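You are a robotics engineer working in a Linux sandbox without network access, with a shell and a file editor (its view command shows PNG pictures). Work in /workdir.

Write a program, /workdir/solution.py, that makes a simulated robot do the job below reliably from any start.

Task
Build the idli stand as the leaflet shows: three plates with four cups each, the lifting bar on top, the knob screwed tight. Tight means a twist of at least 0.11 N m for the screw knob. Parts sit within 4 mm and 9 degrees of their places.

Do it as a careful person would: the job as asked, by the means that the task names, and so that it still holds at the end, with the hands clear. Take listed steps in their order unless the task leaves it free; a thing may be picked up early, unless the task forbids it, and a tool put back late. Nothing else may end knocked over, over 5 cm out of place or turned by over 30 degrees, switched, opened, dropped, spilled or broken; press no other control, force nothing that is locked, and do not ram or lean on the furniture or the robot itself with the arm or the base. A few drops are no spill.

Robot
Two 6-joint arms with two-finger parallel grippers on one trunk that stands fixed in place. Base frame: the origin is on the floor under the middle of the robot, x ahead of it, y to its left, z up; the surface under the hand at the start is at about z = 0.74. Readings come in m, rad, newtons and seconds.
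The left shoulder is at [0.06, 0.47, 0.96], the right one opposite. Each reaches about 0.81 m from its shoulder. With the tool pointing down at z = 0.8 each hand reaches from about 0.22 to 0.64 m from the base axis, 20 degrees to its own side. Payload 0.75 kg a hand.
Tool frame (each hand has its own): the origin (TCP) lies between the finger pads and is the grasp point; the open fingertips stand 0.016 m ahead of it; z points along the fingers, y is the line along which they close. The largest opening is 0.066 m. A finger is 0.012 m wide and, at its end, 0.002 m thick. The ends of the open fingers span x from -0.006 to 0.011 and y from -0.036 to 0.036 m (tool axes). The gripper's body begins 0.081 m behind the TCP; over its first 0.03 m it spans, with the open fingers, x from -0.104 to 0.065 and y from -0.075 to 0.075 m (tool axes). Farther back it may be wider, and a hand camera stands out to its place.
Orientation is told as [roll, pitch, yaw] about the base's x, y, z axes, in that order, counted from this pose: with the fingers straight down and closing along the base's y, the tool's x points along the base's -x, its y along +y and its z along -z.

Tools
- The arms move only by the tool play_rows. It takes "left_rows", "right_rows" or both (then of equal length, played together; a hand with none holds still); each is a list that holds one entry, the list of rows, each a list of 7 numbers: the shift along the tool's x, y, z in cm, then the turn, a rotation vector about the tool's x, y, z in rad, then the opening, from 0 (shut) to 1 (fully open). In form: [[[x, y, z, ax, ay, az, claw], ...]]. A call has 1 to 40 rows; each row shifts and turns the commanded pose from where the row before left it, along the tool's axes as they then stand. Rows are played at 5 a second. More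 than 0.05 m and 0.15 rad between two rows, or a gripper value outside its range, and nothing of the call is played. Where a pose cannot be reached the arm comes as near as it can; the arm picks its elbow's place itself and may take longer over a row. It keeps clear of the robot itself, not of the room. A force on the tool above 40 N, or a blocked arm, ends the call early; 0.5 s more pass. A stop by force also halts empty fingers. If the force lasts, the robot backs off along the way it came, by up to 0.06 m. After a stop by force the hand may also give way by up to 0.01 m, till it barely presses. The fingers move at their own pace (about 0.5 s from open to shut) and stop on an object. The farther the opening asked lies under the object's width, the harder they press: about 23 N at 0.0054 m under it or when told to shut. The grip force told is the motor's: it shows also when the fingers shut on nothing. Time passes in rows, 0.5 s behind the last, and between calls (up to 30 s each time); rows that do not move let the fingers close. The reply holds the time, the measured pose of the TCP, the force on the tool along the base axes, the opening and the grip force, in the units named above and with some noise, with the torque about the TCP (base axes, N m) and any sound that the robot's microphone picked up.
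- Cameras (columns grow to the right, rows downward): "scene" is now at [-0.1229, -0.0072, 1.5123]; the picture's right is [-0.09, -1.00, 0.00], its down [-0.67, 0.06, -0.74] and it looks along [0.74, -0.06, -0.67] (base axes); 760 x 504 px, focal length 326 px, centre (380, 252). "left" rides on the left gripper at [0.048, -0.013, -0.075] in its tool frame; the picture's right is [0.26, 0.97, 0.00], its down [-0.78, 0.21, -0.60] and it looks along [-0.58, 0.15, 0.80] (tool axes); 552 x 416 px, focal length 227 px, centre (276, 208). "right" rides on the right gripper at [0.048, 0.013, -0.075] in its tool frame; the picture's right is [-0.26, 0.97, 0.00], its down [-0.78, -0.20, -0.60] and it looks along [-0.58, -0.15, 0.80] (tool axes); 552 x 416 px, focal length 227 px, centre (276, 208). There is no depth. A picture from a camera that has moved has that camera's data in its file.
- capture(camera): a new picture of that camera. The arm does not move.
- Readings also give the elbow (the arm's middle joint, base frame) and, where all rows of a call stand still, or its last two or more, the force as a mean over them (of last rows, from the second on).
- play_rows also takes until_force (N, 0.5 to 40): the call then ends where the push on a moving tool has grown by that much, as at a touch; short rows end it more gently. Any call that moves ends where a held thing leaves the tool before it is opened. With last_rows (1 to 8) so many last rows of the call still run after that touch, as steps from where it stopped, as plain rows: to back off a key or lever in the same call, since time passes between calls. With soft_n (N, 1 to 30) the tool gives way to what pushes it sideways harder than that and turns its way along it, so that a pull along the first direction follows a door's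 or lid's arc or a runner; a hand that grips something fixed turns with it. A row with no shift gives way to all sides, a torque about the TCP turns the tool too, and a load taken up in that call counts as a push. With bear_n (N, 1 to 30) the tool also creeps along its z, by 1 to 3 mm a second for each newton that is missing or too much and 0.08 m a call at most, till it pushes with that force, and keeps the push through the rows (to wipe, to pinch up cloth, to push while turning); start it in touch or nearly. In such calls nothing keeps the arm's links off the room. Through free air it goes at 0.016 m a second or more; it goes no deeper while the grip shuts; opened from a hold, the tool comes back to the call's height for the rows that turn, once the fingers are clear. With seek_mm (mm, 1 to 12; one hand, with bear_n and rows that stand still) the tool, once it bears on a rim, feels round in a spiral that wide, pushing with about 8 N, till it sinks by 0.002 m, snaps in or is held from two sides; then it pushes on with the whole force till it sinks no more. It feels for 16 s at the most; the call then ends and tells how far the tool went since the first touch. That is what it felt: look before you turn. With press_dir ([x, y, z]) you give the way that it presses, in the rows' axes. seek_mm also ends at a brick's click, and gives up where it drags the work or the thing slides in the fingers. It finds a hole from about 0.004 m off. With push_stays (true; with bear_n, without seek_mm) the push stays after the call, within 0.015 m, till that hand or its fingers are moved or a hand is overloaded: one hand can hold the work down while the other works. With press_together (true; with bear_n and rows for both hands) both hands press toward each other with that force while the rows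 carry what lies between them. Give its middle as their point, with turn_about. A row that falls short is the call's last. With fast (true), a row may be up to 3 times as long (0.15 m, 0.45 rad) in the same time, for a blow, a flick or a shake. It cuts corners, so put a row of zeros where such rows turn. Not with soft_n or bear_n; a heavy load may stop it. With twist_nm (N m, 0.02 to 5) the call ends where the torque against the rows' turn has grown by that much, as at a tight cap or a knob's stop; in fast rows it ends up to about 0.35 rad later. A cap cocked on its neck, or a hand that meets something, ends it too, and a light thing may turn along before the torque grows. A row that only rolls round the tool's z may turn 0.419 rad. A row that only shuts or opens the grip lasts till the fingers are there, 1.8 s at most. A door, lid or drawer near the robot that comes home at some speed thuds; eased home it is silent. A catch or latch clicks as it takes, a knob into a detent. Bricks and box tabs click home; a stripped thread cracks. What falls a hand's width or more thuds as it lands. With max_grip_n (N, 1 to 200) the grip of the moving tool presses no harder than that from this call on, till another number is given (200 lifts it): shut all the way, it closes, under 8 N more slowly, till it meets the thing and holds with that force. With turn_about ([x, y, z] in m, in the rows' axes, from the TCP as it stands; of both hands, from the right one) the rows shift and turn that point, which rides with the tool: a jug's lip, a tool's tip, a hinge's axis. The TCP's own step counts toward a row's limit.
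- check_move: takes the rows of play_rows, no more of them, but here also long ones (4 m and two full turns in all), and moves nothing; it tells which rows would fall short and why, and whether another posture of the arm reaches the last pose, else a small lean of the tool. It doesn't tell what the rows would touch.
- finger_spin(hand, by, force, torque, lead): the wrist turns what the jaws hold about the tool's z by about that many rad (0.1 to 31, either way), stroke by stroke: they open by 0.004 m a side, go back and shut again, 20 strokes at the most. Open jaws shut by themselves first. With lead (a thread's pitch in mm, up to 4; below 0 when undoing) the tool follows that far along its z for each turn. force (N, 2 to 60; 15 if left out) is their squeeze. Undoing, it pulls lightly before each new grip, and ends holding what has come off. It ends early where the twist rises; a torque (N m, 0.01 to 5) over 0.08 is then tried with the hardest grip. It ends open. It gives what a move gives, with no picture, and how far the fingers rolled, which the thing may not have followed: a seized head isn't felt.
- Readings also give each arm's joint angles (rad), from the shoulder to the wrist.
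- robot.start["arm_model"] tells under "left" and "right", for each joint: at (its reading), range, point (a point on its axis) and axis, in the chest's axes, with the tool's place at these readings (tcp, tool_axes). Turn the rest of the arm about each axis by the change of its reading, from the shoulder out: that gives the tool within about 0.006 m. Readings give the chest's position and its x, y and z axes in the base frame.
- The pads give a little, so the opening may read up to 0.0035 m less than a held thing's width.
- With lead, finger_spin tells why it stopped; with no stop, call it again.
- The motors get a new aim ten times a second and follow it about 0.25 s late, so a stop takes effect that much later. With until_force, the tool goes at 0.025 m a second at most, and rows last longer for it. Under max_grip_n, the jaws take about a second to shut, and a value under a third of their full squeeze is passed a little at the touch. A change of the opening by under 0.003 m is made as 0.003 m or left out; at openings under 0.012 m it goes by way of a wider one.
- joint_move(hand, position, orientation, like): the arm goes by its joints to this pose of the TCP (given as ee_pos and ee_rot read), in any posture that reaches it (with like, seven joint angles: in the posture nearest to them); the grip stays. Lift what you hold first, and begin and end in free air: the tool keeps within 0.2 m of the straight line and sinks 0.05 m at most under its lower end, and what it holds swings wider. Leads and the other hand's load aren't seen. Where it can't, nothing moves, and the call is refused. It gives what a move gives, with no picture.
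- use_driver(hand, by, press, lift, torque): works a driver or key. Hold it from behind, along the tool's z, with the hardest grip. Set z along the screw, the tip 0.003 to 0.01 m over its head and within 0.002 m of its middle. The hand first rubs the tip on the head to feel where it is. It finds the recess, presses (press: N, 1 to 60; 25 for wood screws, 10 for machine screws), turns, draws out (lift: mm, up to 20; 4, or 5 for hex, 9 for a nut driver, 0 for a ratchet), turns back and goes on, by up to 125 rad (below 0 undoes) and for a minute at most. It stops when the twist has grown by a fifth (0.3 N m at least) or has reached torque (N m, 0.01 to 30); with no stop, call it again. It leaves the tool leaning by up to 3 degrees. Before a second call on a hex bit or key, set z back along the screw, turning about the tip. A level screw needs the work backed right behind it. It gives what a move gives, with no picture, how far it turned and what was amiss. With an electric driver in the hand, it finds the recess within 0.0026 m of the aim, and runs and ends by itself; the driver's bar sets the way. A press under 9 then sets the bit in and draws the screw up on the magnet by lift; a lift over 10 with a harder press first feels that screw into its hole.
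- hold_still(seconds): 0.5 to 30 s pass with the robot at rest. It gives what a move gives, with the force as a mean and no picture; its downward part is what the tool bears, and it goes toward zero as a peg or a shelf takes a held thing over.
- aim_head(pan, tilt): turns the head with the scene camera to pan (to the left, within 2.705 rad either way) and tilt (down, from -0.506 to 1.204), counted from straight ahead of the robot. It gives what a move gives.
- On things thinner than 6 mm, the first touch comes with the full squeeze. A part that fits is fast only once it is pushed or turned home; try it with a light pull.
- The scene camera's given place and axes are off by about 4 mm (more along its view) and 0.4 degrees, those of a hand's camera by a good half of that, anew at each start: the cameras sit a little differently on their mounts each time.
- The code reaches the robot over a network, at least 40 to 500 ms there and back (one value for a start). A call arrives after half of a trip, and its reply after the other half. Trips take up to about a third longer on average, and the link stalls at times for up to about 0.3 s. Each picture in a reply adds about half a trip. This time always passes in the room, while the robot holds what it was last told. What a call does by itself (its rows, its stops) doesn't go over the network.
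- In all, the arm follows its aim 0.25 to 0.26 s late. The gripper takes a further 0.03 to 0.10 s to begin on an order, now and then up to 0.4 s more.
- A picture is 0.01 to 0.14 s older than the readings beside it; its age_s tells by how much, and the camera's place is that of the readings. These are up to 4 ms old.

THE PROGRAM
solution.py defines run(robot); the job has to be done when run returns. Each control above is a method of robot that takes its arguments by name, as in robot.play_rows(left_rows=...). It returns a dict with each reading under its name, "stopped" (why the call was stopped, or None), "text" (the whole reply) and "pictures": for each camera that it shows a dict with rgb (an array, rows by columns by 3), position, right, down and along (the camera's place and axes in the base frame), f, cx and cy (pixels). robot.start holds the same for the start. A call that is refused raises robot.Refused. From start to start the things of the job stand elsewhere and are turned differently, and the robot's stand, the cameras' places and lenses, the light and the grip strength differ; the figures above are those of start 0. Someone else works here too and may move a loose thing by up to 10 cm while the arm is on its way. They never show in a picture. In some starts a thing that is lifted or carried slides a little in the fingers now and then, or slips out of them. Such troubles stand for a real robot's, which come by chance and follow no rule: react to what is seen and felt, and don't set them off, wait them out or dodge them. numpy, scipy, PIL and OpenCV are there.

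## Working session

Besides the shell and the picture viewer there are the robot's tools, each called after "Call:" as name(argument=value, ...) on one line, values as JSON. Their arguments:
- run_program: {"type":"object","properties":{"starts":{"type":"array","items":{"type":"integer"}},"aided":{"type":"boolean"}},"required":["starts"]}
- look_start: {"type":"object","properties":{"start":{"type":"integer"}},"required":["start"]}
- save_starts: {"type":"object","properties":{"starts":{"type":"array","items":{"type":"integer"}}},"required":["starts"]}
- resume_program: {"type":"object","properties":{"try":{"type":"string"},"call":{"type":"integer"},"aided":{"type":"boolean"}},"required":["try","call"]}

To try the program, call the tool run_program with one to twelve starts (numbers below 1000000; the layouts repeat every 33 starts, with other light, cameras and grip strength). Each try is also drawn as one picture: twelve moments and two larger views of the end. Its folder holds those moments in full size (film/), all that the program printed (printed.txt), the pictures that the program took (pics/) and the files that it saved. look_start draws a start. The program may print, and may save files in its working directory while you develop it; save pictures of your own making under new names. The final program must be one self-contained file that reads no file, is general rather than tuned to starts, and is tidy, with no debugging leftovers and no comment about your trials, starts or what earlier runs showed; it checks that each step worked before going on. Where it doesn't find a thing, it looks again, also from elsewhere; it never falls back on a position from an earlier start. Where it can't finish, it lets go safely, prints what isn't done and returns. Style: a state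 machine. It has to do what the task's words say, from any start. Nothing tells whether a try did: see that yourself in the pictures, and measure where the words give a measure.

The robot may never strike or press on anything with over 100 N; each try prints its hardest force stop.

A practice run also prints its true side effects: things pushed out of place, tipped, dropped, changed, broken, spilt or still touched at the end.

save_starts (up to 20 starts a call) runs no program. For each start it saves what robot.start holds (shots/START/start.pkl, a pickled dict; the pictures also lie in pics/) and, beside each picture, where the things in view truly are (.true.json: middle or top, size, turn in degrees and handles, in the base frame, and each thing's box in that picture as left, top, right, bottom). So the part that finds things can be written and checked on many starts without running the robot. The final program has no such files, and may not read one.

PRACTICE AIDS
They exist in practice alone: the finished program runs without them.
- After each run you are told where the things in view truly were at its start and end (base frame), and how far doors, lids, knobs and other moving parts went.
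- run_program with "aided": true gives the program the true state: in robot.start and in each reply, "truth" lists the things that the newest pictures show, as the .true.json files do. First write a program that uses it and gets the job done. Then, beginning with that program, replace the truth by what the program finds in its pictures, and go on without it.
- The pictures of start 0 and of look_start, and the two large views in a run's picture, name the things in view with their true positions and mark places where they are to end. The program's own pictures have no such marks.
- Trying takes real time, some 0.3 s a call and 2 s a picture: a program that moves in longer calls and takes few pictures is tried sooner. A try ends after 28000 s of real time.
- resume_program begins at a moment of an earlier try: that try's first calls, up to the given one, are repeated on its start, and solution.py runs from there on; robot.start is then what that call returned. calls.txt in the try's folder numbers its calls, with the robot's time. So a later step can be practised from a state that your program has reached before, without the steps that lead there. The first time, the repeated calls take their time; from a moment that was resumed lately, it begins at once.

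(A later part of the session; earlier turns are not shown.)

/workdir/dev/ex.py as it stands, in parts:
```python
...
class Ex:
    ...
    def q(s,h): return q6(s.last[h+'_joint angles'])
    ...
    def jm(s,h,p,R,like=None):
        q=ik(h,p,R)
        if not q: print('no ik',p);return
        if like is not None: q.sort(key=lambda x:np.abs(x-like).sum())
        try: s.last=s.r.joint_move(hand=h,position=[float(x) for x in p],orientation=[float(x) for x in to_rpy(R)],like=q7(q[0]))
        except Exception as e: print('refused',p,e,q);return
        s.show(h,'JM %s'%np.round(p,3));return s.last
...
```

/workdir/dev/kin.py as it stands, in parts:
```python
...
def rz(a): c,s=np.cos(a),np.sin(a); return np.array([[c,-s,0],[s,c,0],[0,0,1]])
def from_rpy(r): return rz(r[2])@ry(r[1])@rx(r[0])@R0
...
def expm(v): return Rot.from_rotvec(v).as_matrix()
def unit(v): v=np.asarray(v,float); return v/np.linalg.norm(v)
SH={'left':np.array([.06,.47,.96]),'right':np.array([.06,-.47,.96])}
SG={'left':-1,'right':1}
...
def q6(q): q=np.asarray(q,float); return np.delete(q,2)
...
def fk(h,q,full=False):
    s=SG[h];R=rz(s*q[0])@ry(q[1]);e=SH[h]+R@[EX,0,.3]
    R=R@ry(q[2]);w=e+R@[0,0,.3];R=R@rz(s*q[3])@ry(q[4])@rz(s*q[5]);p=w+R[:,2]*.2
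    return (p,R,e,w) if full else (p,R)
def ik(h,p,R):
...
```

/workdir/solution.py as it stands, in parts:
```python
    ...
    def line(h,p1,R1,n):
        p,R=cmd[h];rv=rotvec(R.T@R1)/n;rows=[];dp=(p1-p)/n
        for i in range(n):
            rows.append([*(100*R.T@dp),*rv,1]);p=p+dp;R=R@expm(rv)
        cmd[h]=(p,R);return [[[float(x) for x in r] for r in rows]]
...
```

Call:
run_program(starts=[2,7,19])

```text
start 2: the program ran to its end; ended at 194 s after 129 calls; force stops 0; side effects: none; picture: runs/007_start2/film.png
truly, at the start (base frame, m): idli stand middle [0.453, -0.045, 0.841], turned -84.0 degrees; idli plate middle [0.523, 0.326, 0.774], turned -90.0 degrees; idli cup middle [0.328, -0.196, 0.765], turned 83.0 degrees; idli cup middle [0.291, -0.316, 0.765], turned -22.0 degrees; idli cup middle [0.36, -0.459, 0.756], turned -38.0 degrees; idli cup middle [0.506, -0.451, 0.756], turned 75.0 degrees; idli plate middle [0.523, 0.154, 0.774], turned -79.0 degrees; idli cup middle [0.397, -0.28, 0.765], turned -90.0 degrees; idli cup middle [0.284, -0.422, 0.76], turned 1.0 degrees; idli cup middle [0.435, -0.209, 0.765], turned 47.0 degrees; idli cup middle [0.399, -0.385, 0.765], turned -1.0 degrees; idli plate middle [0.351, 0.326, 0.774], turned -68.0 degrees; idli cup middle [0.495, -0.362, 0.765], turned 99.0 degrees; idli cup middle [0.579, -0.078, 0.756], turned -119.0 degrees; idli cup middle [0.642, -0.281, 0.756], turned 25.0 degrees; idli cup middle [0.648, -0.459, 0.756], turned -13.0 degrees
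truly, at the end (base frame, m): idli stand middle [0.453, -0.045, 0.841], turned -84.0 degrees; idli plate middle [0.523, 0.326, 0.774], turned -90.0 degrees; idli cup middle [0.328, -0.196, 0.765], turned 83.0 degrees; idli cup middle [0.291, -0.316, 0.765], turned -22.0 degrees; idli cup middle [0.36, -0.459, 0.756], turned -38.0 degrees; idli cup middle [0.506, -0.451, 0.756], turned 75.0 degrees; idli plate middle [0.523, 0.154, 0.774], turned -79.0 degrees; idli cup middle [0.397, -0.28, 0.765], turned -90.0 degrees; idli cup middle [0.284, -0.422, 0.76], turned 1.0 degrees; idli cup middle [0.435, -0.209, 0.765], turned 47.0 degrees; idli cup middle [0.399, -0.385, 0.765], turned -1.0 degrees; idli plate middle [0.351, 0.326, 0.774], turned -68.0 degrees; idli cup middle [0.495, -0.362, 0.765], turned 99.0 degrees; idli cup middle [0.579, -0.078, 0.756], turned -119.0 degrees; idli cup middle [0.642, -0.281, 0.756], turned 25.0 degrees; idli cup middle [0.648, -0.459, 0.756], turned -13.0 degrees

start 7: the program ran to its end; ended at 220 s after 129 calls; force stops 0; side effects: none; picture: runs/007_start7/film.png
truly, at the start (base frame, m): idli stand middle [0.409, -0.086, 0.841], turned -81.0 degrees; idli plate middle [0.575, 0.294, 0.774], turned -178.0 degrees; idli cup middle [0.316, -0.263, 0.765], turned -91.0 degrees; idli cup middle [0.453, -0.49, 0.756], turned -50.0 degrees; idli cup middle [0.295, -0.462, 0.765], turned -16.0 degrees; idli cup middle [0.396, -0.264, 0.765], turned -91.0 degrees; idli plate middle [0.526, 0.099, 0.774], turned -81.0 degrees; idli cup middle [0.395, -0.346, 0.765], turned -91.0 degrees; idli cup middle [0.394, -0.428, 0.765], turned -91.0 degrees; idli cup middle [0.486, -0.258, 0.765], turned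 -89.0 degrees; idli cup middle [0.294, -0.348, 0.765], turned 152.0 degrees; idli plate middle [0.361, 0.277, 0.774], turned -70.0 degrees; idli cup middle [0.477, -0.367, 0.765], turned -141.0 degrees; idli cup middle [0.59, -0.135, 0.756], turned 109.0 degrees; idli cup middle [0.565, -0.331, 0.765], turned 34.0 degrees; idli cup middle [0.56, -0.5, 0.756], turned -63.0 degrees
truly, at the end (base frame, m): idli stand middle [0.409, -0.086, 0.841], turned -81.0 degrees; idli plate middle [0.575, 0.294, 0.774], turned -178.0 degrees; idli cup middle [0.316, -0.263, 0.765], turned -91.0 degrees; idli cup middle [0.453, -0.49, 0.756], turned -50.0 degrees; idli cup middle [0.295, -0.462, 0.765], turned -16.0 degrees; idli cup middle [0.396, -0.264, 0.765], turned -91.0 degrees; idli plate middle [0.526, 0.099, 0.774], turned -81.0 degrees; idli cup middle [0.395, -0.346, 0.765], turned -91.0 degrees; idli cup middle [0.394, -0.428, 0.765], turned -91.0 degrees; idli cup middle [0.486, -0.258, 0.765], turned -89.0 degrees; idli cup middle [0.294, -0.348, 0.765], turned 152.0 degrees; idli plate middle [0.361, 0.277, 0.774], turned -70.0 degrees; idli cup middle [0.477, -0.367, 0.765], turned -141.0 degrees; idli cup middle [0.59, -0.135, 0.756], turned 109.0 degrees; idli cup middle [0.565, -0.331, 0.765], turned 34.0 degrees; idli cup middle [0.56, -0.5, 0.756], turned -63.0 degrees

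start 19: the program ran to its end; ended at 208 s after 129 calls; force stops 0; side effects: none; picture: runs/007_start19/film.png
truly, at the start (base frame, m): idli stand middle [0.469, 0.016, 0.841], turned -85.0 degrees; idli plate middle [0.573, 0.376, 0.774], turned -90.0 degrees; idli cup middle [0.367, -0.148, 0.765], turned -90.0 degrees; idli cup middle [0.546, -0.301, 0.765], turned -134.0 degrees; idli cup middle [0.367, -0.312, 0.765], turned -90.0 degrees; idli cup middle [0.447, -0.148, 0.765], turned -90.0 degrees; idli plate middle [0.573, 0.204, 0.774], turned -79.0 degrees; idli cup middle [0.447, -0.23, 0.765], turned -90.0 degrees; idli cup middle [0.52, -0.394, 0.756], turned -83.0 degrees; idli cup middle [0.519, -0.215, 0.765], turned 31.0 degrees; idli cup middle [0.387, -0.404, 0.756], turned 54.0 degrees; idli plate middle [0.401, 0.376, 0.774], turned -68.0 degrees; idli cup middle [0.456, -0.303, 0.765], turned -52.0 degrees; idli cup middle [0.635, -0.049, 0.756], turned -99.0 degrees; idli cup middle [0.607, -0.23, 0.765], turned -90.0 degrees; idli cup middle [0.7, -0.252, 0.756], turned -38.0 degrees
truly, at the end (base frame, m): idli stand middle [0.469, 0.016, 0.841], turned -85.0 degrees; idli plate middle [0.573, 0.376, 0.774], turned -90.0 degrees; idli cup middle [0.367, -0.148, 0.765], turned -90.0 degrees; idli cup middle [0.546, -0.301, 0.765], turned -134.0 degrees; idli cup middle [0.367, -0.312, 0.765], turned -90.0 degrees; idli cup middle [0.447, -0.148, 0.765], turned -90.0 degrees; idli plate middle [0.573, 0.204, 0.774], turned -79.0 degrees; idli cup middle [0.447, -0.23, 0.765], turned -90.0 degrees; idli cup middle [0.52, -0.394, 0.756], turned -83.0 degrees; idli cup middle [0.519, -0.215, 0.765],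 turned 31.0 degrees; idli cup middle [0.387, -0.404, 0.756], turned 54.0 degrees; idli plate middle [0.401, 0.376, 0.774], turned -68.0 degrees; idli cup middle [0.456, -0.303, 0.765], turned -52.0 degrees; idli cup middle [0.635, -0.049, 0.756], turned -99.0 degrees; idli cup middle [0.607, -0.23, 0.765], turned -90.0 degrees; idli cup middle [0.7, -0.252, 0.756], turned -38.0 degrees
```

```bash
cd /workdir; python3 -c "import matplotlib; print(matplotlib.__version__)"; cat > dev/plot.py <<'E'
import numpy as np,cv2
def scat(panels,out,cols=3,w=400,h=260):
    ims=[]
    for title,series in panels:
        im=np.full((h,w,3),255,np.uint8);X=np.concatenate([s[0] for s in series]);Y=np.concatenate([s[1] for s in series])
        x0,x1,y0,y1=X.min(),X.max()+1e-9,Y.min(),Y.max()+1e-9
        f=lambda x,y:(int(10+(x-x0)/(x1-x0)*(w-20)),int(h-10-(y-y0)/(y1-y0)*(h-40)))
        cv2.line(im,f(x0,0),f(x1,0),(200,200,200));cv2.line(im,f(0,y0),f(0,y1),(200,200,200))
        for s,c in zip(series,[(0,0,255),(255,0,0),(0,150,0),(0,0,0),(200,0,200),(0,170,200)]*9):
            for x,y in zip(s[0],s[1]): cv2.circle(im,f(x,y),2,c,-1)
        cv2.putText(im,title,(4,12),0,.42,(0,0,0));cv2.putText(im,'x %.3g..%.3g y %.3g..%.3g'%(x0,x1,y0,y1),(4,25),0,.42,(0,0,0));cv2.rectangle(im,(0,0),(w-1,h-1),(0,0,0));ims.append(im)
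    while len(ims)%cols: ims.append(np.full((h,w,3),255,np.uint8))
    cv2.imwrite(out,np.vstack([np.hstack(ims[i:i+cols]) for i in range(0,len(ims),cols)]))
E
cat > tmp/servo.py <<'E'
import sys;sys.path.insert(0,'dev')
from ex import *
from plot import scat
P=[]
def grav(h,q):
    p,R,e,w=fk(h,q,True);u=np.array([np.cos(q[0]),SG[h]*np.sin(q[0]),0]);c=w+R[:,2]*.09
    m=[(1.0,(SH[h]+e)/2+0*e),(.9,(e+w)/2),(.9,c)]
    t2=sum(k*(x-SH[h])@u for k,x in m);t3=sum(k*(x-e)@u for k,x in m[1:])
    a4=unit(w-e);a5=np.cross(a4,R[:,2]);a5=unit(a5)*np.sign(q[4])
    F=np.array([0,0,-.9])
    return np.array([0,t2,t3,SG[h]*np.cross(c-w,F)@a4,np.cross(c-w,F)@a5,0])*9.81
D={}
for st in (2,7,19):
    d=pickle.load(open(f'runs/007_start{st}/servo.pkl','rb'))
    for h in('left','right'):
        qc=np.array([ik(h,*x['cmd'][h])[0] for x in d]);qm=np.array([ik(h,np.array(x['r'][h+'_ee_pos']),from_rpy(x['r'][h+'_ee_rot']))[0] for x in d]);qr=np.array([q6(x['r'][h+'_joint angles']) for x in d])
        print(st,h,(qm-qr).mean(0),(qm-qr).std(0))
        g=np.array([grav(h,q) for q in qm]);D[st,h]=(qc,qr,g)
for j in range(6):
    for st in (2,7,19):
        qc,qm,g=D[st,'right'];dq=np.diff(qm[:,j]);e=(qc-qm)[1:,j];G=g[1:,j] if j in(1,2,3,4) else dq
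        m=[dq>.003,dq<-.003,abs(dq)<=.003]
        P.append((f'start {st} j{j} err vs grav',[(G[k],e[k]) for k in m]))
scat(P,'tmp/a.png',3,420,200)
pickle.dump(D,open('tmp/servoD.pkl','wb'))
E
python3 tmp/servo.py
```

```text
2 left [ 0.0001 -0.0008  0.     -0.0001  0.0001  0.0009] [0.0008 0.0009 0.0013 0.0015 0.0013 0.0016]
2 right [ 0.0001 -0.0005 -0.0002  0.      0.0002  0.0007] [0.0008 0.0008 0.0011 0.0014 0.0013 0.0016]
7 left [-0.0001 -0.0004 -0.0001  0.0001  0.0001  0.0009] [0.0008 0.0009 0.0011 0.0011 0.0011 0.0014]
7 right [ 0.0001 -0.0004 -0.0002 -0.0001  0.0003  0.0011] [0.0009 0.0008 0.0012 0.0011 0.0012 0.0014]
19 left [ 0.     -0.0006 -0.      0.      0.0001  0.0006] [0.0009 0.0008 0.001  0.0015 0.0013 0.0017]
19 right [-0.0001 -0.0005 -0.     -0.0001  0.0001  0.0007] [0.0009 0.0009 0.0015 0.0013 0.0014 0.0013]Traceback (most recent call last):
  File "<string>", line 1, in <module>
    import matplotlib; print(matplotlib.__version__)
    ^^^^^^^^^^^^^^^^^
ModuleNotFoundError: No module named 'matplotlib'
```

View /workdir/tmp/a.png

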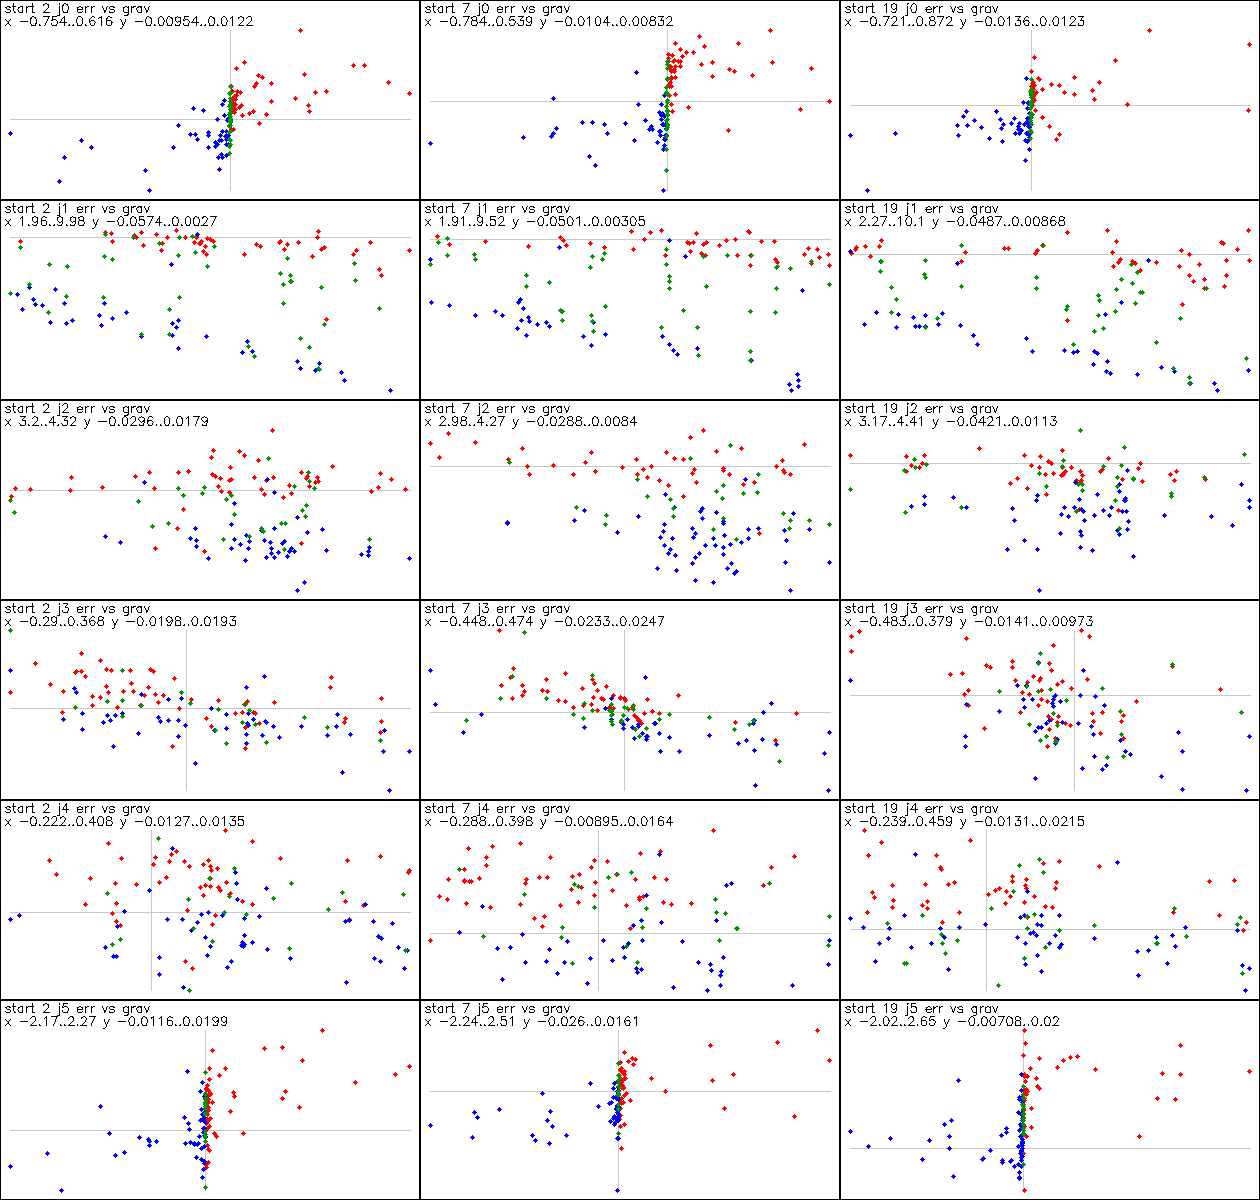

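```bash
cd /workdir; cat > tmp/servo2.py <<'E'
import sys;sys.path.insert(0,'dev')
from ex import *
D=pickle.load(open('tmp/servoD.pkl','rb'))
for (st,h),(qc,qm,g) in D.items():
    out=[]
    for j in range(6):
        dq=np.diff(qm[:,j]);e=(qc-qm)[1:,j];G=g[1:,j];s=''
        for k in (dq>.004,dq<-.004):
            A=np.c_[np.ones(k.sum()),G[k]-(6 if j==1 else 3.8 if j==2 else 0)] if j in(1,2,3,4) else np.ones((k.sum(),1))
            c=np.linalg.lstsq(A,e[k],rcond=None)[0];s+=' '+'/'.join('%.1f'%(1e3*x) for x in c)+'(%.1f)'%(1e3*(e[k]-A@c).std())
        out.append(s)
    print(st,h,'|'.join(out))
qc,qm,g=D[2,'right']
d=pickle.load(open('runs/007_start2/servo.pkl','rb'))
for i in list(range(16,30))+[40,41,61,62,82,83]: print(i,np.round(1e3*(qc[i]-qc[i-1])),np.round(1e3*(qm[i]-qm[i-1])),np.round(1e3*(qc-qm)[i]),np.round(1e3*(np.array(d[i]['r']['right_ee_pos'])-d[i]['cmd']['right'][0]),1),d[i]['r']['clock'])
E
python3 tmp/servo2.py
```

```text
2 left  2.4(2.2) -4.9(3.3)| -1.8/-1.4(6.2) -34.1/-3.6(7.8)| 3.5/-4.7(5.5) -15.6/-5.1(6.2)| 4.5/-20.7(6.8) -3.6/-14.5(4.5)| 4.9/-4.2(5.1) -7.8/0.9(5.4)| -0.1(6.1) -8.8(7.4)
2 right  3.3(2.5) -2.7(2.6)| -2.5/-1.5(4.7) -38.2/-4.2(7.5)| 2.1/2.8(6.2) -14.2/-11.0(5.8)| 2.8/-18.2(4.0) -2.7/-18.7(4.5)| 4.4/1.5(4.6) -2.7/-5.0(4.5)| 5.3(5.8) -0.7(4.7)
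7 left  1.1(3.4) -6.4(2.8)| -4.7/-1.3(4.2) -36.8/-3.7(5.8)| 5.1/-1.3(4.6) -14.4/9.6(6.0)| 5.3/-24.0(5.0) -1.6/-28.7(4.7)| 1.0/-5.9(4.7) -8.2/-0.6(4.4)| 0.8(6.0) -7.8(6.8)
7 right  3.5(2.3) -3.2(2.2)| -1.8/-0.7(2.8) -32.2/-3.4(9.6)| -0.2/-4.7(3.9) -17.0/-7.3(4.7)| 2.6/-24.9(3.7) -3.8/-15.3(5.6)| 8.0/2.7(3.5) -2.3/-1.3(4.7)| 1.8(5.9) -5.4(5.0)
19 left  3.6(2.7) -3.7(3.3)| 2.9/-1.7(3.5) -30.9/-3.8(8.9)| -1.4/-3.9(5.2) -19.5/0.2(5.3)| 2.8/-22.0(4.8) -3.8/-23.2(4.8)| 5.5/-12.4(4.2) -4.9/-7.1(4.2)| 5.3(6.6) -4.6(5.4)
19 right  2.2(3.5) -3.4(2.6)| -0.3/-0.8(5.3) -30.7/-3.6(8.7)| -2.7/-6.9(4.0) -17.4/2.7(7.2)| -0.3/-12.5(4.0) -4.5/-16.1(3.9)| 9.0/-8.0(4.5) -0.8/-9.1(5.1)| 9.9(5.0) 1.6(4.1)
16 [  295.   157.  -177.    83.   177. -1172.] [  294.   131.  -166.    82.   176. -1171.] [  4.  -6. -10.  -2.  -0.   5.] [-1.7 -3.3 -6.3] 34.3
17 [ -4.  -2.   1.  -9. -12.  -0.] [  0.   2.  -2. -11. -10.   3.] [ -0. -10.  -7.   0.  -2.   1.] [-2.3 -1.3 -6.8] 35.3
18 [ -2.  12. -39.  -0.  35.   4.] [ -2.   7. -30.   4.  28.   0.] [ -1.  -5. -16.  -4.   5.   5.] [-3.4 -0.6 -6.8] 36.3
19 [  6. -13.  51. -12. -35.  27.] [  3.  -2.  28. -11. -23.  26.] [  2. -16.   7.  -5.  -7.   6.] [-0.6 -0.1 -6.4] 37.3
20 [0. 0. 0. 0. 0. 0.] [ 0.  0.  4.  0. -2.  0.] [  2. -16.   3.  -5.  -5.   6.] [-1.2 -0.1 -7.3] 39.9
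21 [  39.  254. -580.   59.  279. -636.] [  39.  243. -560.   51.  269. -628.] [  2.  -5. -17.   2.   5.  -2.] [-1.2 -2.  -7.9] 43.1
22 [ -16. -132.  372.    1. -209.   41.] [ -11.  -80.  343.    2. -199.   31.] [ -3. -57.  11.   1.  -6.   8.] [ -2.7   0.2 -27.2] 44.1
23 [  20. -196.  365.  -90. -280.   50.] [  16. -199.  365.  -84. -276.   51.] [  1. -54.  12.  -5. -10.   7.] [ -2.1  -1.1 -23.2] 45.2
24 [ 3. -8. 12. -6. -2.  2.] [  0. -11.  14.  -2.  -5.   2.] [  4. -51.  10.  -9.  -7.   7.] [ -2.1  -1.3 -23. ] 46.2
25 [-483.  133. -646.  187.  501.  323.] [-475.   84. -618.  169.  485.  323.] [ -4.  -2. -18.  10.   8.   7.] [-1.2  0.9 -6.9] 48.6
26 [  5.  35. -57. -32.   1.  19.] [  0.  45. -75. -19.  18.  17.] [  2. -12.  -1.  -3.  -9.   9.] [-1.1 -0.5 -7. ] 49.6
27 [ -2. -15.  28.  10.  -5.  -1.] [ 0. -1.  9.  5. -2.  4.] [ -1. -27.  18.   2. -13.   4.] [ 1.7  0.7 -8.2] 50.6
28 [ -7.  27. -45.   9.  26.  -6.] [ -3.  15. -30.   7.  21.   0.] [ -5. -15.   3.   4.  -8.  -2.] [-0.3  1.7 -7.3] 51.6
29 [ 130. -310.  563.   68. -292. -543.] [ 125. -277.  562.   67. -297. -543.] [  1. -47.   4.   4.  -3.  -2.] [  2.3  -0.4 -22.1] 54.2
40 [-36.  -1.  44. -26. -85.   5.] [-29.   4.  42. -35. -85.  14.] [-3. -6.  5. -7. -8.  7.] [-0.5  0.8 -1.3] 69.3
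41 [0. 0. 0. 0. 0. 0.] [ 0.  0.  4. -2. -4.  2.] [-3. -6.  1. -5. -4.  5.] [-0.7  0.8 -2.4] 71.9
61 [-13.   5.   5.  33. -26. -66.] [-14.   8.   5.  39. -29. -67.] [-2. -2.  2.  4. -6. -1.] [-0.8  0.6 -0.8] 99.3
62 [0. 0. 0. 0. 0. 0.] [ 0.  0.  2.  2.  0. -1.] [-2. -2.  0.  2. -6. -0.] [-1.2  0.3 -1.5] 101.8
82 [ -81.  -82.   71.  207.   68. -191.] [ -73.  -47.   68.  201.   63. -190.] [ -4. -37.   4.   4.   8.   1.] [  0.3  -0.1 -11.8] 126.3
83 [0. 0. 0. 0. 0. 0.] [-2. -1.  4.  5.  2. -4.] [ -2. -36.  -0.  -1.   6.   5.] [ -0.6  -0.4 -11.6] 128.9
```

```bash
cd /workdir
cat > dev/fit0.py <<'E'
import numpy as np,cv2,pickle
from kin import *
from scipy.optimize import least_squares
np.set_printoptions(precision=4,suppress=True,linewidth=200)
class V:
    def __init__(s,p):
        s.rgb=np.ascontiguousarray(p['rgb']);s.c=np.array(p['position']);M=np.array([p['right'],p['down'],p['along']]).T;u,_,v=np.linalg.svd(M);s.R=u@v
        s.f=p['f'];s.k=np.array([p['cx']-.5,p['cy']-.5]);s.im=cv2.GaussianBlur(s.rgb.astype(np.float32),(0,0),.6);s.ok=np.ones(s.rgb.shape[:2],np.uint8)
    def proj(s,P,pose=None):
        c,R=pose or (s.c,s.R);X=(P-c)@R;return X[...,:2]/X[...,2:]*s.f+s.k
    def ray(s,uv): return s.R@np.r_[(np.array(uv)-s.k)/s.f,1]
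    def hit(s,uv,z): d=s.ray(uv);return s.c+d*(z-s.c[2])/d[2]
def samp(im,uv): return cv2.remap(im,uv[...,0].astype(np.float32),uv[...,1].astype(np.float32),cv2.INTER_LINEAR)
def circle(c,r,n,a0=0,a1=2*np.pi):
    a=a0+(np.arange(n)+.5)/n*(a1-a0);d=np.c_[np.cos(a),np.sin(a),0*a];return c+r*d,np.c_[-d[:,1],d[:,0],0*a]
def seg(a,b,n):
    a=np.array(a,float);b=np.array(b,float);t=(np.arange(n)[:,None]+.5)/n;return a+t*(b-a),np.tile(unit(b-a),(n,1))
def cat(l): return np.concatenate([x[0] for x in l]),np.concatenate([x[1] for x in l])
def edges(v,uv,n,rng):
    o=np.arange(-rng-1,rng+1.01,.5);pts=uv[:,None]+o[None,:,None]*n[:,None];pr=samp(v.im,pts)
    g=np.linalg.norm(pr[:,2:]-pr[:,:-2],axis=2);o=o[1:-1]
    pk=(g[:,1:-1]>g[:,:-2])&(g[:,1:-1]>=g[:,2:]);sc=np.where(pk,np.minimum(g[:,1:-1],25)*np.exp(-.5*(o[1:-1]/rng)**2*2),0);k=sc.argmax(1)+1;i=np.arange(len(k))
    a,b,c=g[i,k-1],g[i,k],g[i,k+1];d=o[k]+.25*(a-c)/np.minimum(a-2*b+c,-1e-6)
    w=np.clip((b-3)/8,0,1)*(sc.max(1)>0)*samp(v.ok,pts).min(1);return np.clip(d,-rng,rng),w
def fit(v,model,x0,sig,ranges=(8,5,3,2,1.5,1.5)):
    """model(x)-> uv of points, uv of points moved along tangent, weights"""
    x=np.array(x0,float);sig=np.array(sig,float)
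    for rng in ranges:
        uv,uv2,w0=model(x);t=uv2-uv;t/=np.linalg.norm(t,axis=1)[:,None];n=np.c_[t[:,1],-t[:,0]]
        d,w=edges(v,uv,n,rng);w=w*w0;tg=uv+d[:,None]*n
        for it in range(4):
            uv=model(x)[0];r=((tg-uv)*n).sum(1)
            J=np.array([((model(x+np.eye(len(x))[i]*sig[i]*1e-3)[0]-uv)*n).sum(1)*1e3 for i in range(len(x))]).T
            ww=w/(1+(r/(.3*rng))**2)**2/.5**2
            H=J.T@(J*ww[:,None])+np.eye(len(x));x=x+sig*np.linalg.solve(H,J.T@(ww*r)-(x-x0)/sig)
    return x,sig*np.sqrt(np.diag(np.linalg.inv(H))),(w*(abs(r)<.8)).sum()/max((w0*samp(v.ok,uv[None])[0]).sum(),1),np.sqrt((ww*r*r).sum()/ww.sum())
def draw(v,uvs,sc=3,box=None):
    im=cv2.resize(v.rgb[:,:,::-1],None,fx=sc,fy=sc,interpolation=cv2.INTER_CUBIC)
    for uv,c in zip(uvs,[(0,0,255),(255,0,255),(0,255,255),(255,255,0)]):
        for p in uv:
            if abs(p).max()<5000: cv2.circle(im,tuple(int(round(x)) for x in (p+.5)*sc-.5),1,c,-1)
    if box is None: a=np.clip(uvs[0].min(0)-12,0,None);b=uvs[0].max(0)+12;box=[*a,*b]
    b=[int(x*sc) for x in box];im=im[b[1]:b[3],b[0]:b[2]]
    return im[::-1,::-1] if v.rgb.shape[0]==416 else im
def tile(ims,out,W=1600):
    rows=[[]];x=0
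    for m in ims:
        if x+m.shape[1]>W and rows[-1]: rows.append([]);x=0
        rows[-1].append(m);x+=m.shape[1]
    W=max(sum(m.shape[1] for m in r) for r in rows);O=np.zeros((sum(max(m.shape[0] for m in r) for r in rows),W,3),np.uint8);y=0
    for r in rows:
        x=0
        for m in r: O[y:y+m.shape[0],x:x+m.shape[1]]=m;x+=m.shape[1]
        y+=max(m.shape[0] for m in r)
    cv2.imwrite(out,O)
def nofingers(v):
    d=(v.im.max(2)<75)&(np.ptp(v.im,axis=2)<16);n,l=cv2.connectedComponents(cv2.morphologyEx(d.astype(np.uint8),cv2.MORPH_OPEN,np.ones((5,5))))
    m=np.isin(l,[x for x in np.unique(l[-1]) if x]);v.ok=1-cv2.dilate(m.astype(np.uint8),np.ones((7,7)))
E
cat > tmp/g1.py <<'E'
import sys;sys.path.insert(0,'dev')
from fit0 import *
L=pickle.load(open('runs/005_start0/log.pkl','rb'));ims=[]
for i in (0,1,3,4):
    v=V(L[i]['pic']);nofingers(v);C=np.array([.573,.154,.751])
    def model(x):
        R=expm(x[3:6])@rz(np.radians(-79));rh,r,hs,sq,rs=x[6:11]
        l=[circle(np.zeros(3),.076,90)]+[circle(rh*np.array([np.cos(a),np.sin(a),0]),r,40) for a in np.pi/4+np.arange(4)*np.pi/2]
        P,T=cat(l);P=C+x[:3]+P@R.T;T=T@R.T
        return v.proj(P),v.proj(P+T*1e-4),np.ones(len(P))
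    x0=np.array([0,0,0,0,0,0,.048,.0195,.048,.005,.0105]);ims.append(draw(v,[model(x0)[0]],2,[100,0,450,416]))
tile(ims,'tmp/a.png',2800)
E
python3 tmp/g1.py; python3 -c "
import cv2;m=cv2.imread('/workdir/tmp/a.png');cv2.imwrite('/workdir/tmp/a.png',cv2.resize(m,None,fx=.55,fy=.55,interpolation=cv2.INTER_AREA))"
```

```text
(no output)
```

View /workdir/tmp/a.png

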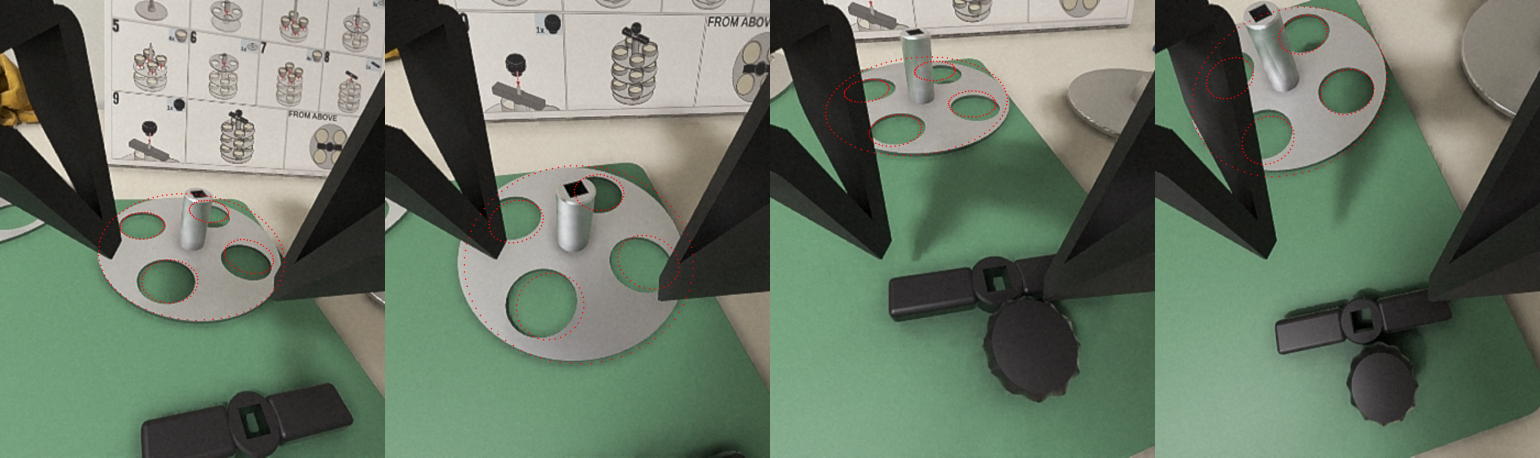

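```bash
cd /workdir; cat > tmp/g1.py <<'E'
import sys;sys.path.insert(0,'dev')
from fit0 import *
L=pickle.load(open('runs/005_start0/log.pkl','rb'));ims=[]
def cyl(cam,r,z0,z1,n,r1=None):
    r1=r if r1 is None else r1;out=[]
    d=np.hypot(*cam[:2]);a=np.arctan2(cam[1],cam[0]);b=np.arccos(np.clip((r+(r1-r)*(cam[2]-z0)/(z1-z0))/d,-1,1))
    for s in(1,-1):
        u=np.array([np.cos(a+s*b),np.sin(a+s*b),0]);out.append(seg(u*r+[0,0,z0],u*r1+[0,0,z1],n))
    return out,a,b
if __name__=='__main__':
  for i in (0,1,3,4):
    v=V(L[i]['pic']);nofingers(v);C=np.array([.573,.154,.751])
    def model(x,stage=1):
        R=expm(x[3:6])@rz(np.radians(-79));rh,r,hs,sq,rs,th,ya=x[6:13];cam=(v.c-C-x[:3])@R
        l=[circle(np.zeros(3),.076,90)]+[circle(rh*np.array([np.cos(a),np.sin(a),0]),r,40) for a in np.pi/4+np.arange(4)*np.pi/2]
        P,T=cat(l);t=np.clip((hs-P[:,2])/(cam[2]-P[:,2]),0,1);D=cam[:2]-P[:,:2];s=np.clip(-(P[:,:2]*D).sum(1)/(D*D).sum(1),0,t);w=1.*(np.linalg.norm(P[:,:2]+s[:,None]*D,axis=1)>.013)
        if stage:
            sl,a,b=cyl(cam,rs,.004,hs-.004,12);c=[rz(ya+k*np.pi/2)@[sq,sq,hs] for k in range(5)]
            P2,T2=cat(sl+[seg(c[k],c[k+1],8) for k in range(4)]+[circle(np.zeros(3),rs,10,a-1,a+1)]);P=np.r_[P,P2];T=np.r_[T,T2];w=np.r_[w,np.ones(len(P2))]
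        P=C+x[:3]+P@R.T;T=T@R.T
        return v.proj(P),v.proj(P+T*1e-4),w
    x0=np.array([0,0,0,0,0,0,.048,.0195,.048,.005,.0105,.002,0]);sig=[.01]*3+[.05]*3+[.002,.002,.002,.001,.001,.001,.05]
    x,s,q,rms=fit(v,lambda x:model(x,0),x0,sig,(10,8,5,3,2,1.5))
    x,s,q,rms=fit(v,model,x,sig,(3,3,2,1.5));print(x[:3]*1e3,np.degrees(x[3:6]),x[6:12]*1e3,x[12],q,rms)
    ims.append(draw(v,[model(x)[0]],3))
  tile(ims,'tmp/a.png')
E
python3 tmp/g1.py
```

```text
[ 0.5563  0.7497 -3.4497] [ 2.8447  0.8039 -2.3822] [48.0974 20.5387 46.9451  5.2525 10.9714  2.    ] 0.007704770079506928 0.9486592146315316 0.13856237844377609
[ 1.9094  3.111  -0.9132] [ 2.7357  0.871  -2.0207] [48.0486 20.6007 46.9852  5.2957 10.9811  2.    ] 0.0016030417340800558 0.9714195067100679 0.13200716699450477
[ 1.9354 -3.8867 -2.7405] [ 2.5645  0.7782 -2.0609] [48.0194 20.5465 46.8631  5.2852 10.8781  2.    ] 0.010280992974130534 0.9433211399806486 0.14518575785685817
[ 3.3422 -0.5725  0.4956] [ 2.399   0.8499 -1.6473] [48.0109 20.5173 46.9539  5.3265 10.9015  2.    ] -0.0011316920084221385 0.9718792681445443 0.13517977524941382
```

View /workdir/tmp/a.png

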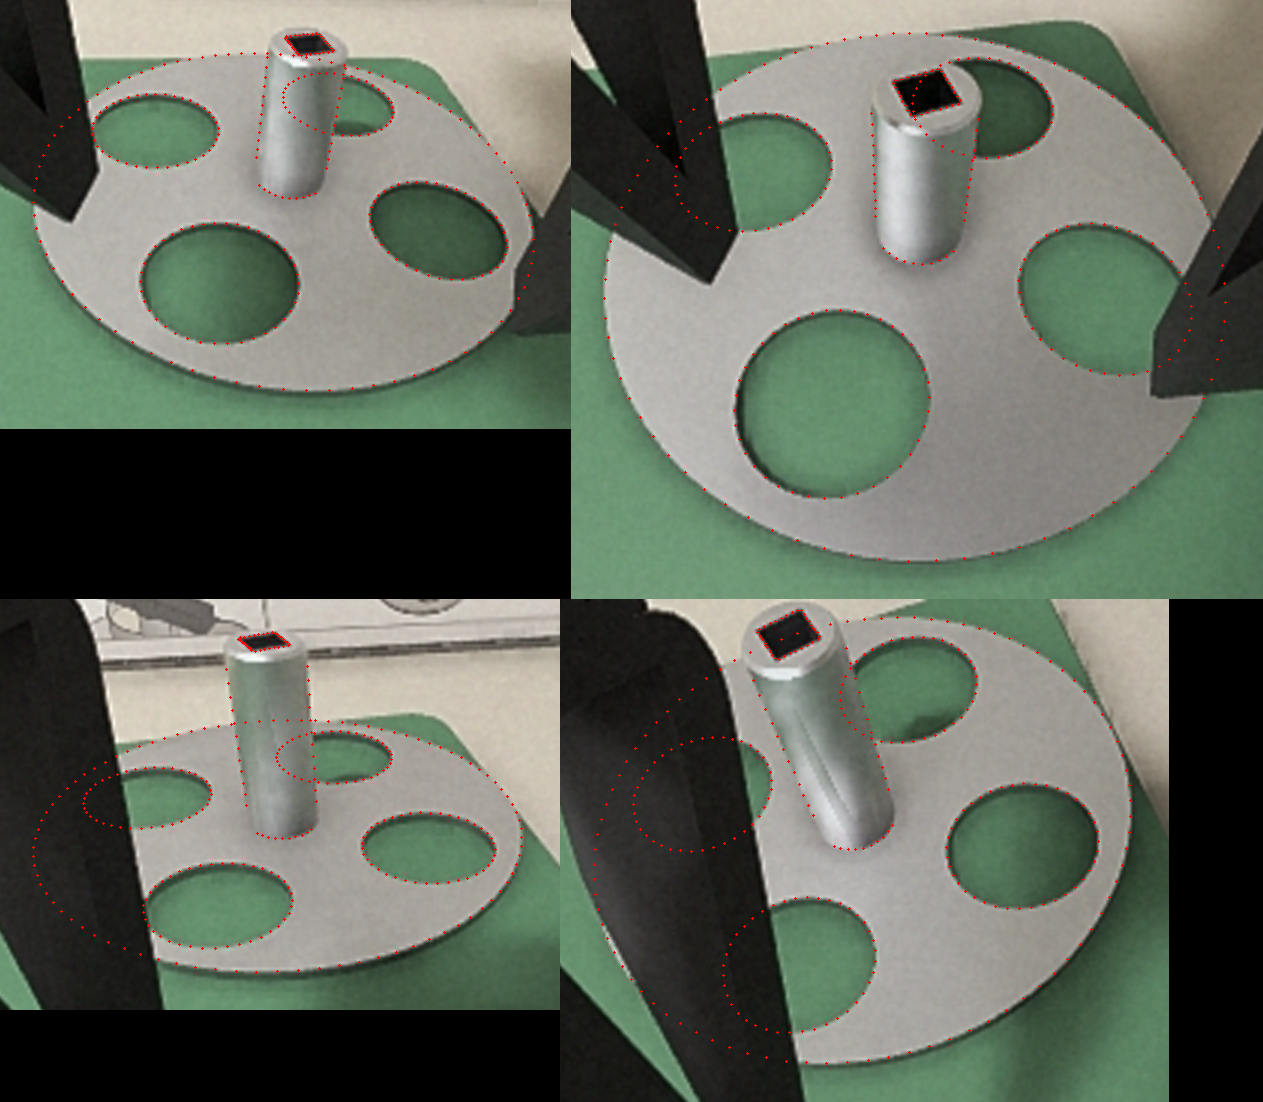

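```bash
cd /workdir
cat > tmp/g2.py <<'E'
import sys;sys.path[:0]=['dev','tmp']
from fit0 import *
from g1 import cyl,L
ims=[]
for i in (8,10,12):
    v=V(L[i]['pic']);nofingers(v);t=[t for t in L[i]['truth'] if t['name']=='idli stand'][0];C=np.array([*t['centre'][:2],.74]);print(t['centre'],t['yaw'])
    tcp=np.array(L[i]['read']['left_ee_pos']);E=expm(-np.radians([2.6,.8,-2.]));v.c=tcp+E@(v.c-tcp);v.R=E@v.R
    def model(x,stage=1):
        R=expm(x[3:6])@rz(np.radians(t['yaw']));tb,rc,hc,hp,sq,h2,r2,ht=x[6:14];cam=(v.c-C-x[:3])@R;a=np.arctan2(cam[1],cam[0])
        l=[circle(np.array([0,0,tb]),.07,50,a+1.3,a+2*np.pi-1.3),circle(np.array([0,0,.001]),.07,30,a-1,a+1)]
        for k in range(4):
            c=rz(k*np.pi/2)@[sq,sq,0]
            if c@cam>-.7*np.linalg.norm(c)*np.hypot(*cam[:2]): l.append(seg(c+[0,0,.04],c+[0,0,.17],25))
        if stage:
            l+=cyl(cam,rc,tb+.002,hc-.002,5)[0]+[circle(np.array([0,0,tb]),rc,10,a-1,a+1),circle(np.array([0,0,hc]),rc,10,a-1.2,a+1.2)]
            for k in range(4):
                c=rz(k*np.pi/2)@[sq,sq,hp];d=rz(k*np.pi/2)@[sq,-sq,hp]
                if (c+d)[:2]@cam[:2]>0: l.append(seg(c,d,6))
            l+=cyl(cam,r2,h2+.001,.199,6)[0]+[circle(np.array([0,0,h2]),r2,4,a-1,a+1)]+cyl(cam,.005,hp,h2,4,r2)[0]
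            u=np.array([-np.sin(a),np.cos(a),0])*.0005;l.append(seg(u+[0,0,ht],-u+[0,0,ht],3))
        P,T=cat(l);P=C+x[:3]+P@R.T;T=T@R.T
        return v.proj(P),v.proj(P+T*1e-4),np.ones(len(P))
    x0=np.array([0,0,0,0,0,0,.006,.011,.025,.182,.005,.187,.003,.202]);sig=[.01]*3+[.03,.03,.1]+[.001,.001,.003,.002,.0003,.002,.0003,.0002]
    x,s,q,rms=fit(v,lambda x:model(x,0),x0,sig,(10,8,5,3,2,1.5))
    x,s,q,rms=fit(v,model,x,sig,(4,3,3,2,1.5));print(x[:3]*1e3,np.degrees(x[3:6]),x[6:]*1e3,q,rms)
    ims.append(draw(v,[model(x)[0]],3))
tile(ims,'tmp/a.png')
E
python3 tmp/g2.py
```

```text
[0.528, -0.048, 0.841] 83.0
[ 1.2401 -8.4501 -1.9498] [-1.2112  1.3152  4.7759] [  5.126   10.279   25.651  182.7863   4.6091 187.0508   3.0021 202.    ] 0.4069222787927304 0.26831264382817016
[0.528, -0.048, 0.841] 83.0
[ 8.829   1.1479 -0.5129] [ 2.7289 -0.8179 59.5769] [  6.6374  11.6348  28.6133 181.9578   4.316  188.1927   3.0343 201.9396] 0.6870126415789127 0.20297402729874053
[0.528, -0.048, 0.841] 83.0
[4.4228 2.9439 1.6528] [ 2.3533 -0.2986 58.9712] [  6.1883  11.1343  24.7654 182.4478   4.4315 185.9281   2.9095 202.    ] 0.6072230135783171 0.23020909959072014
```

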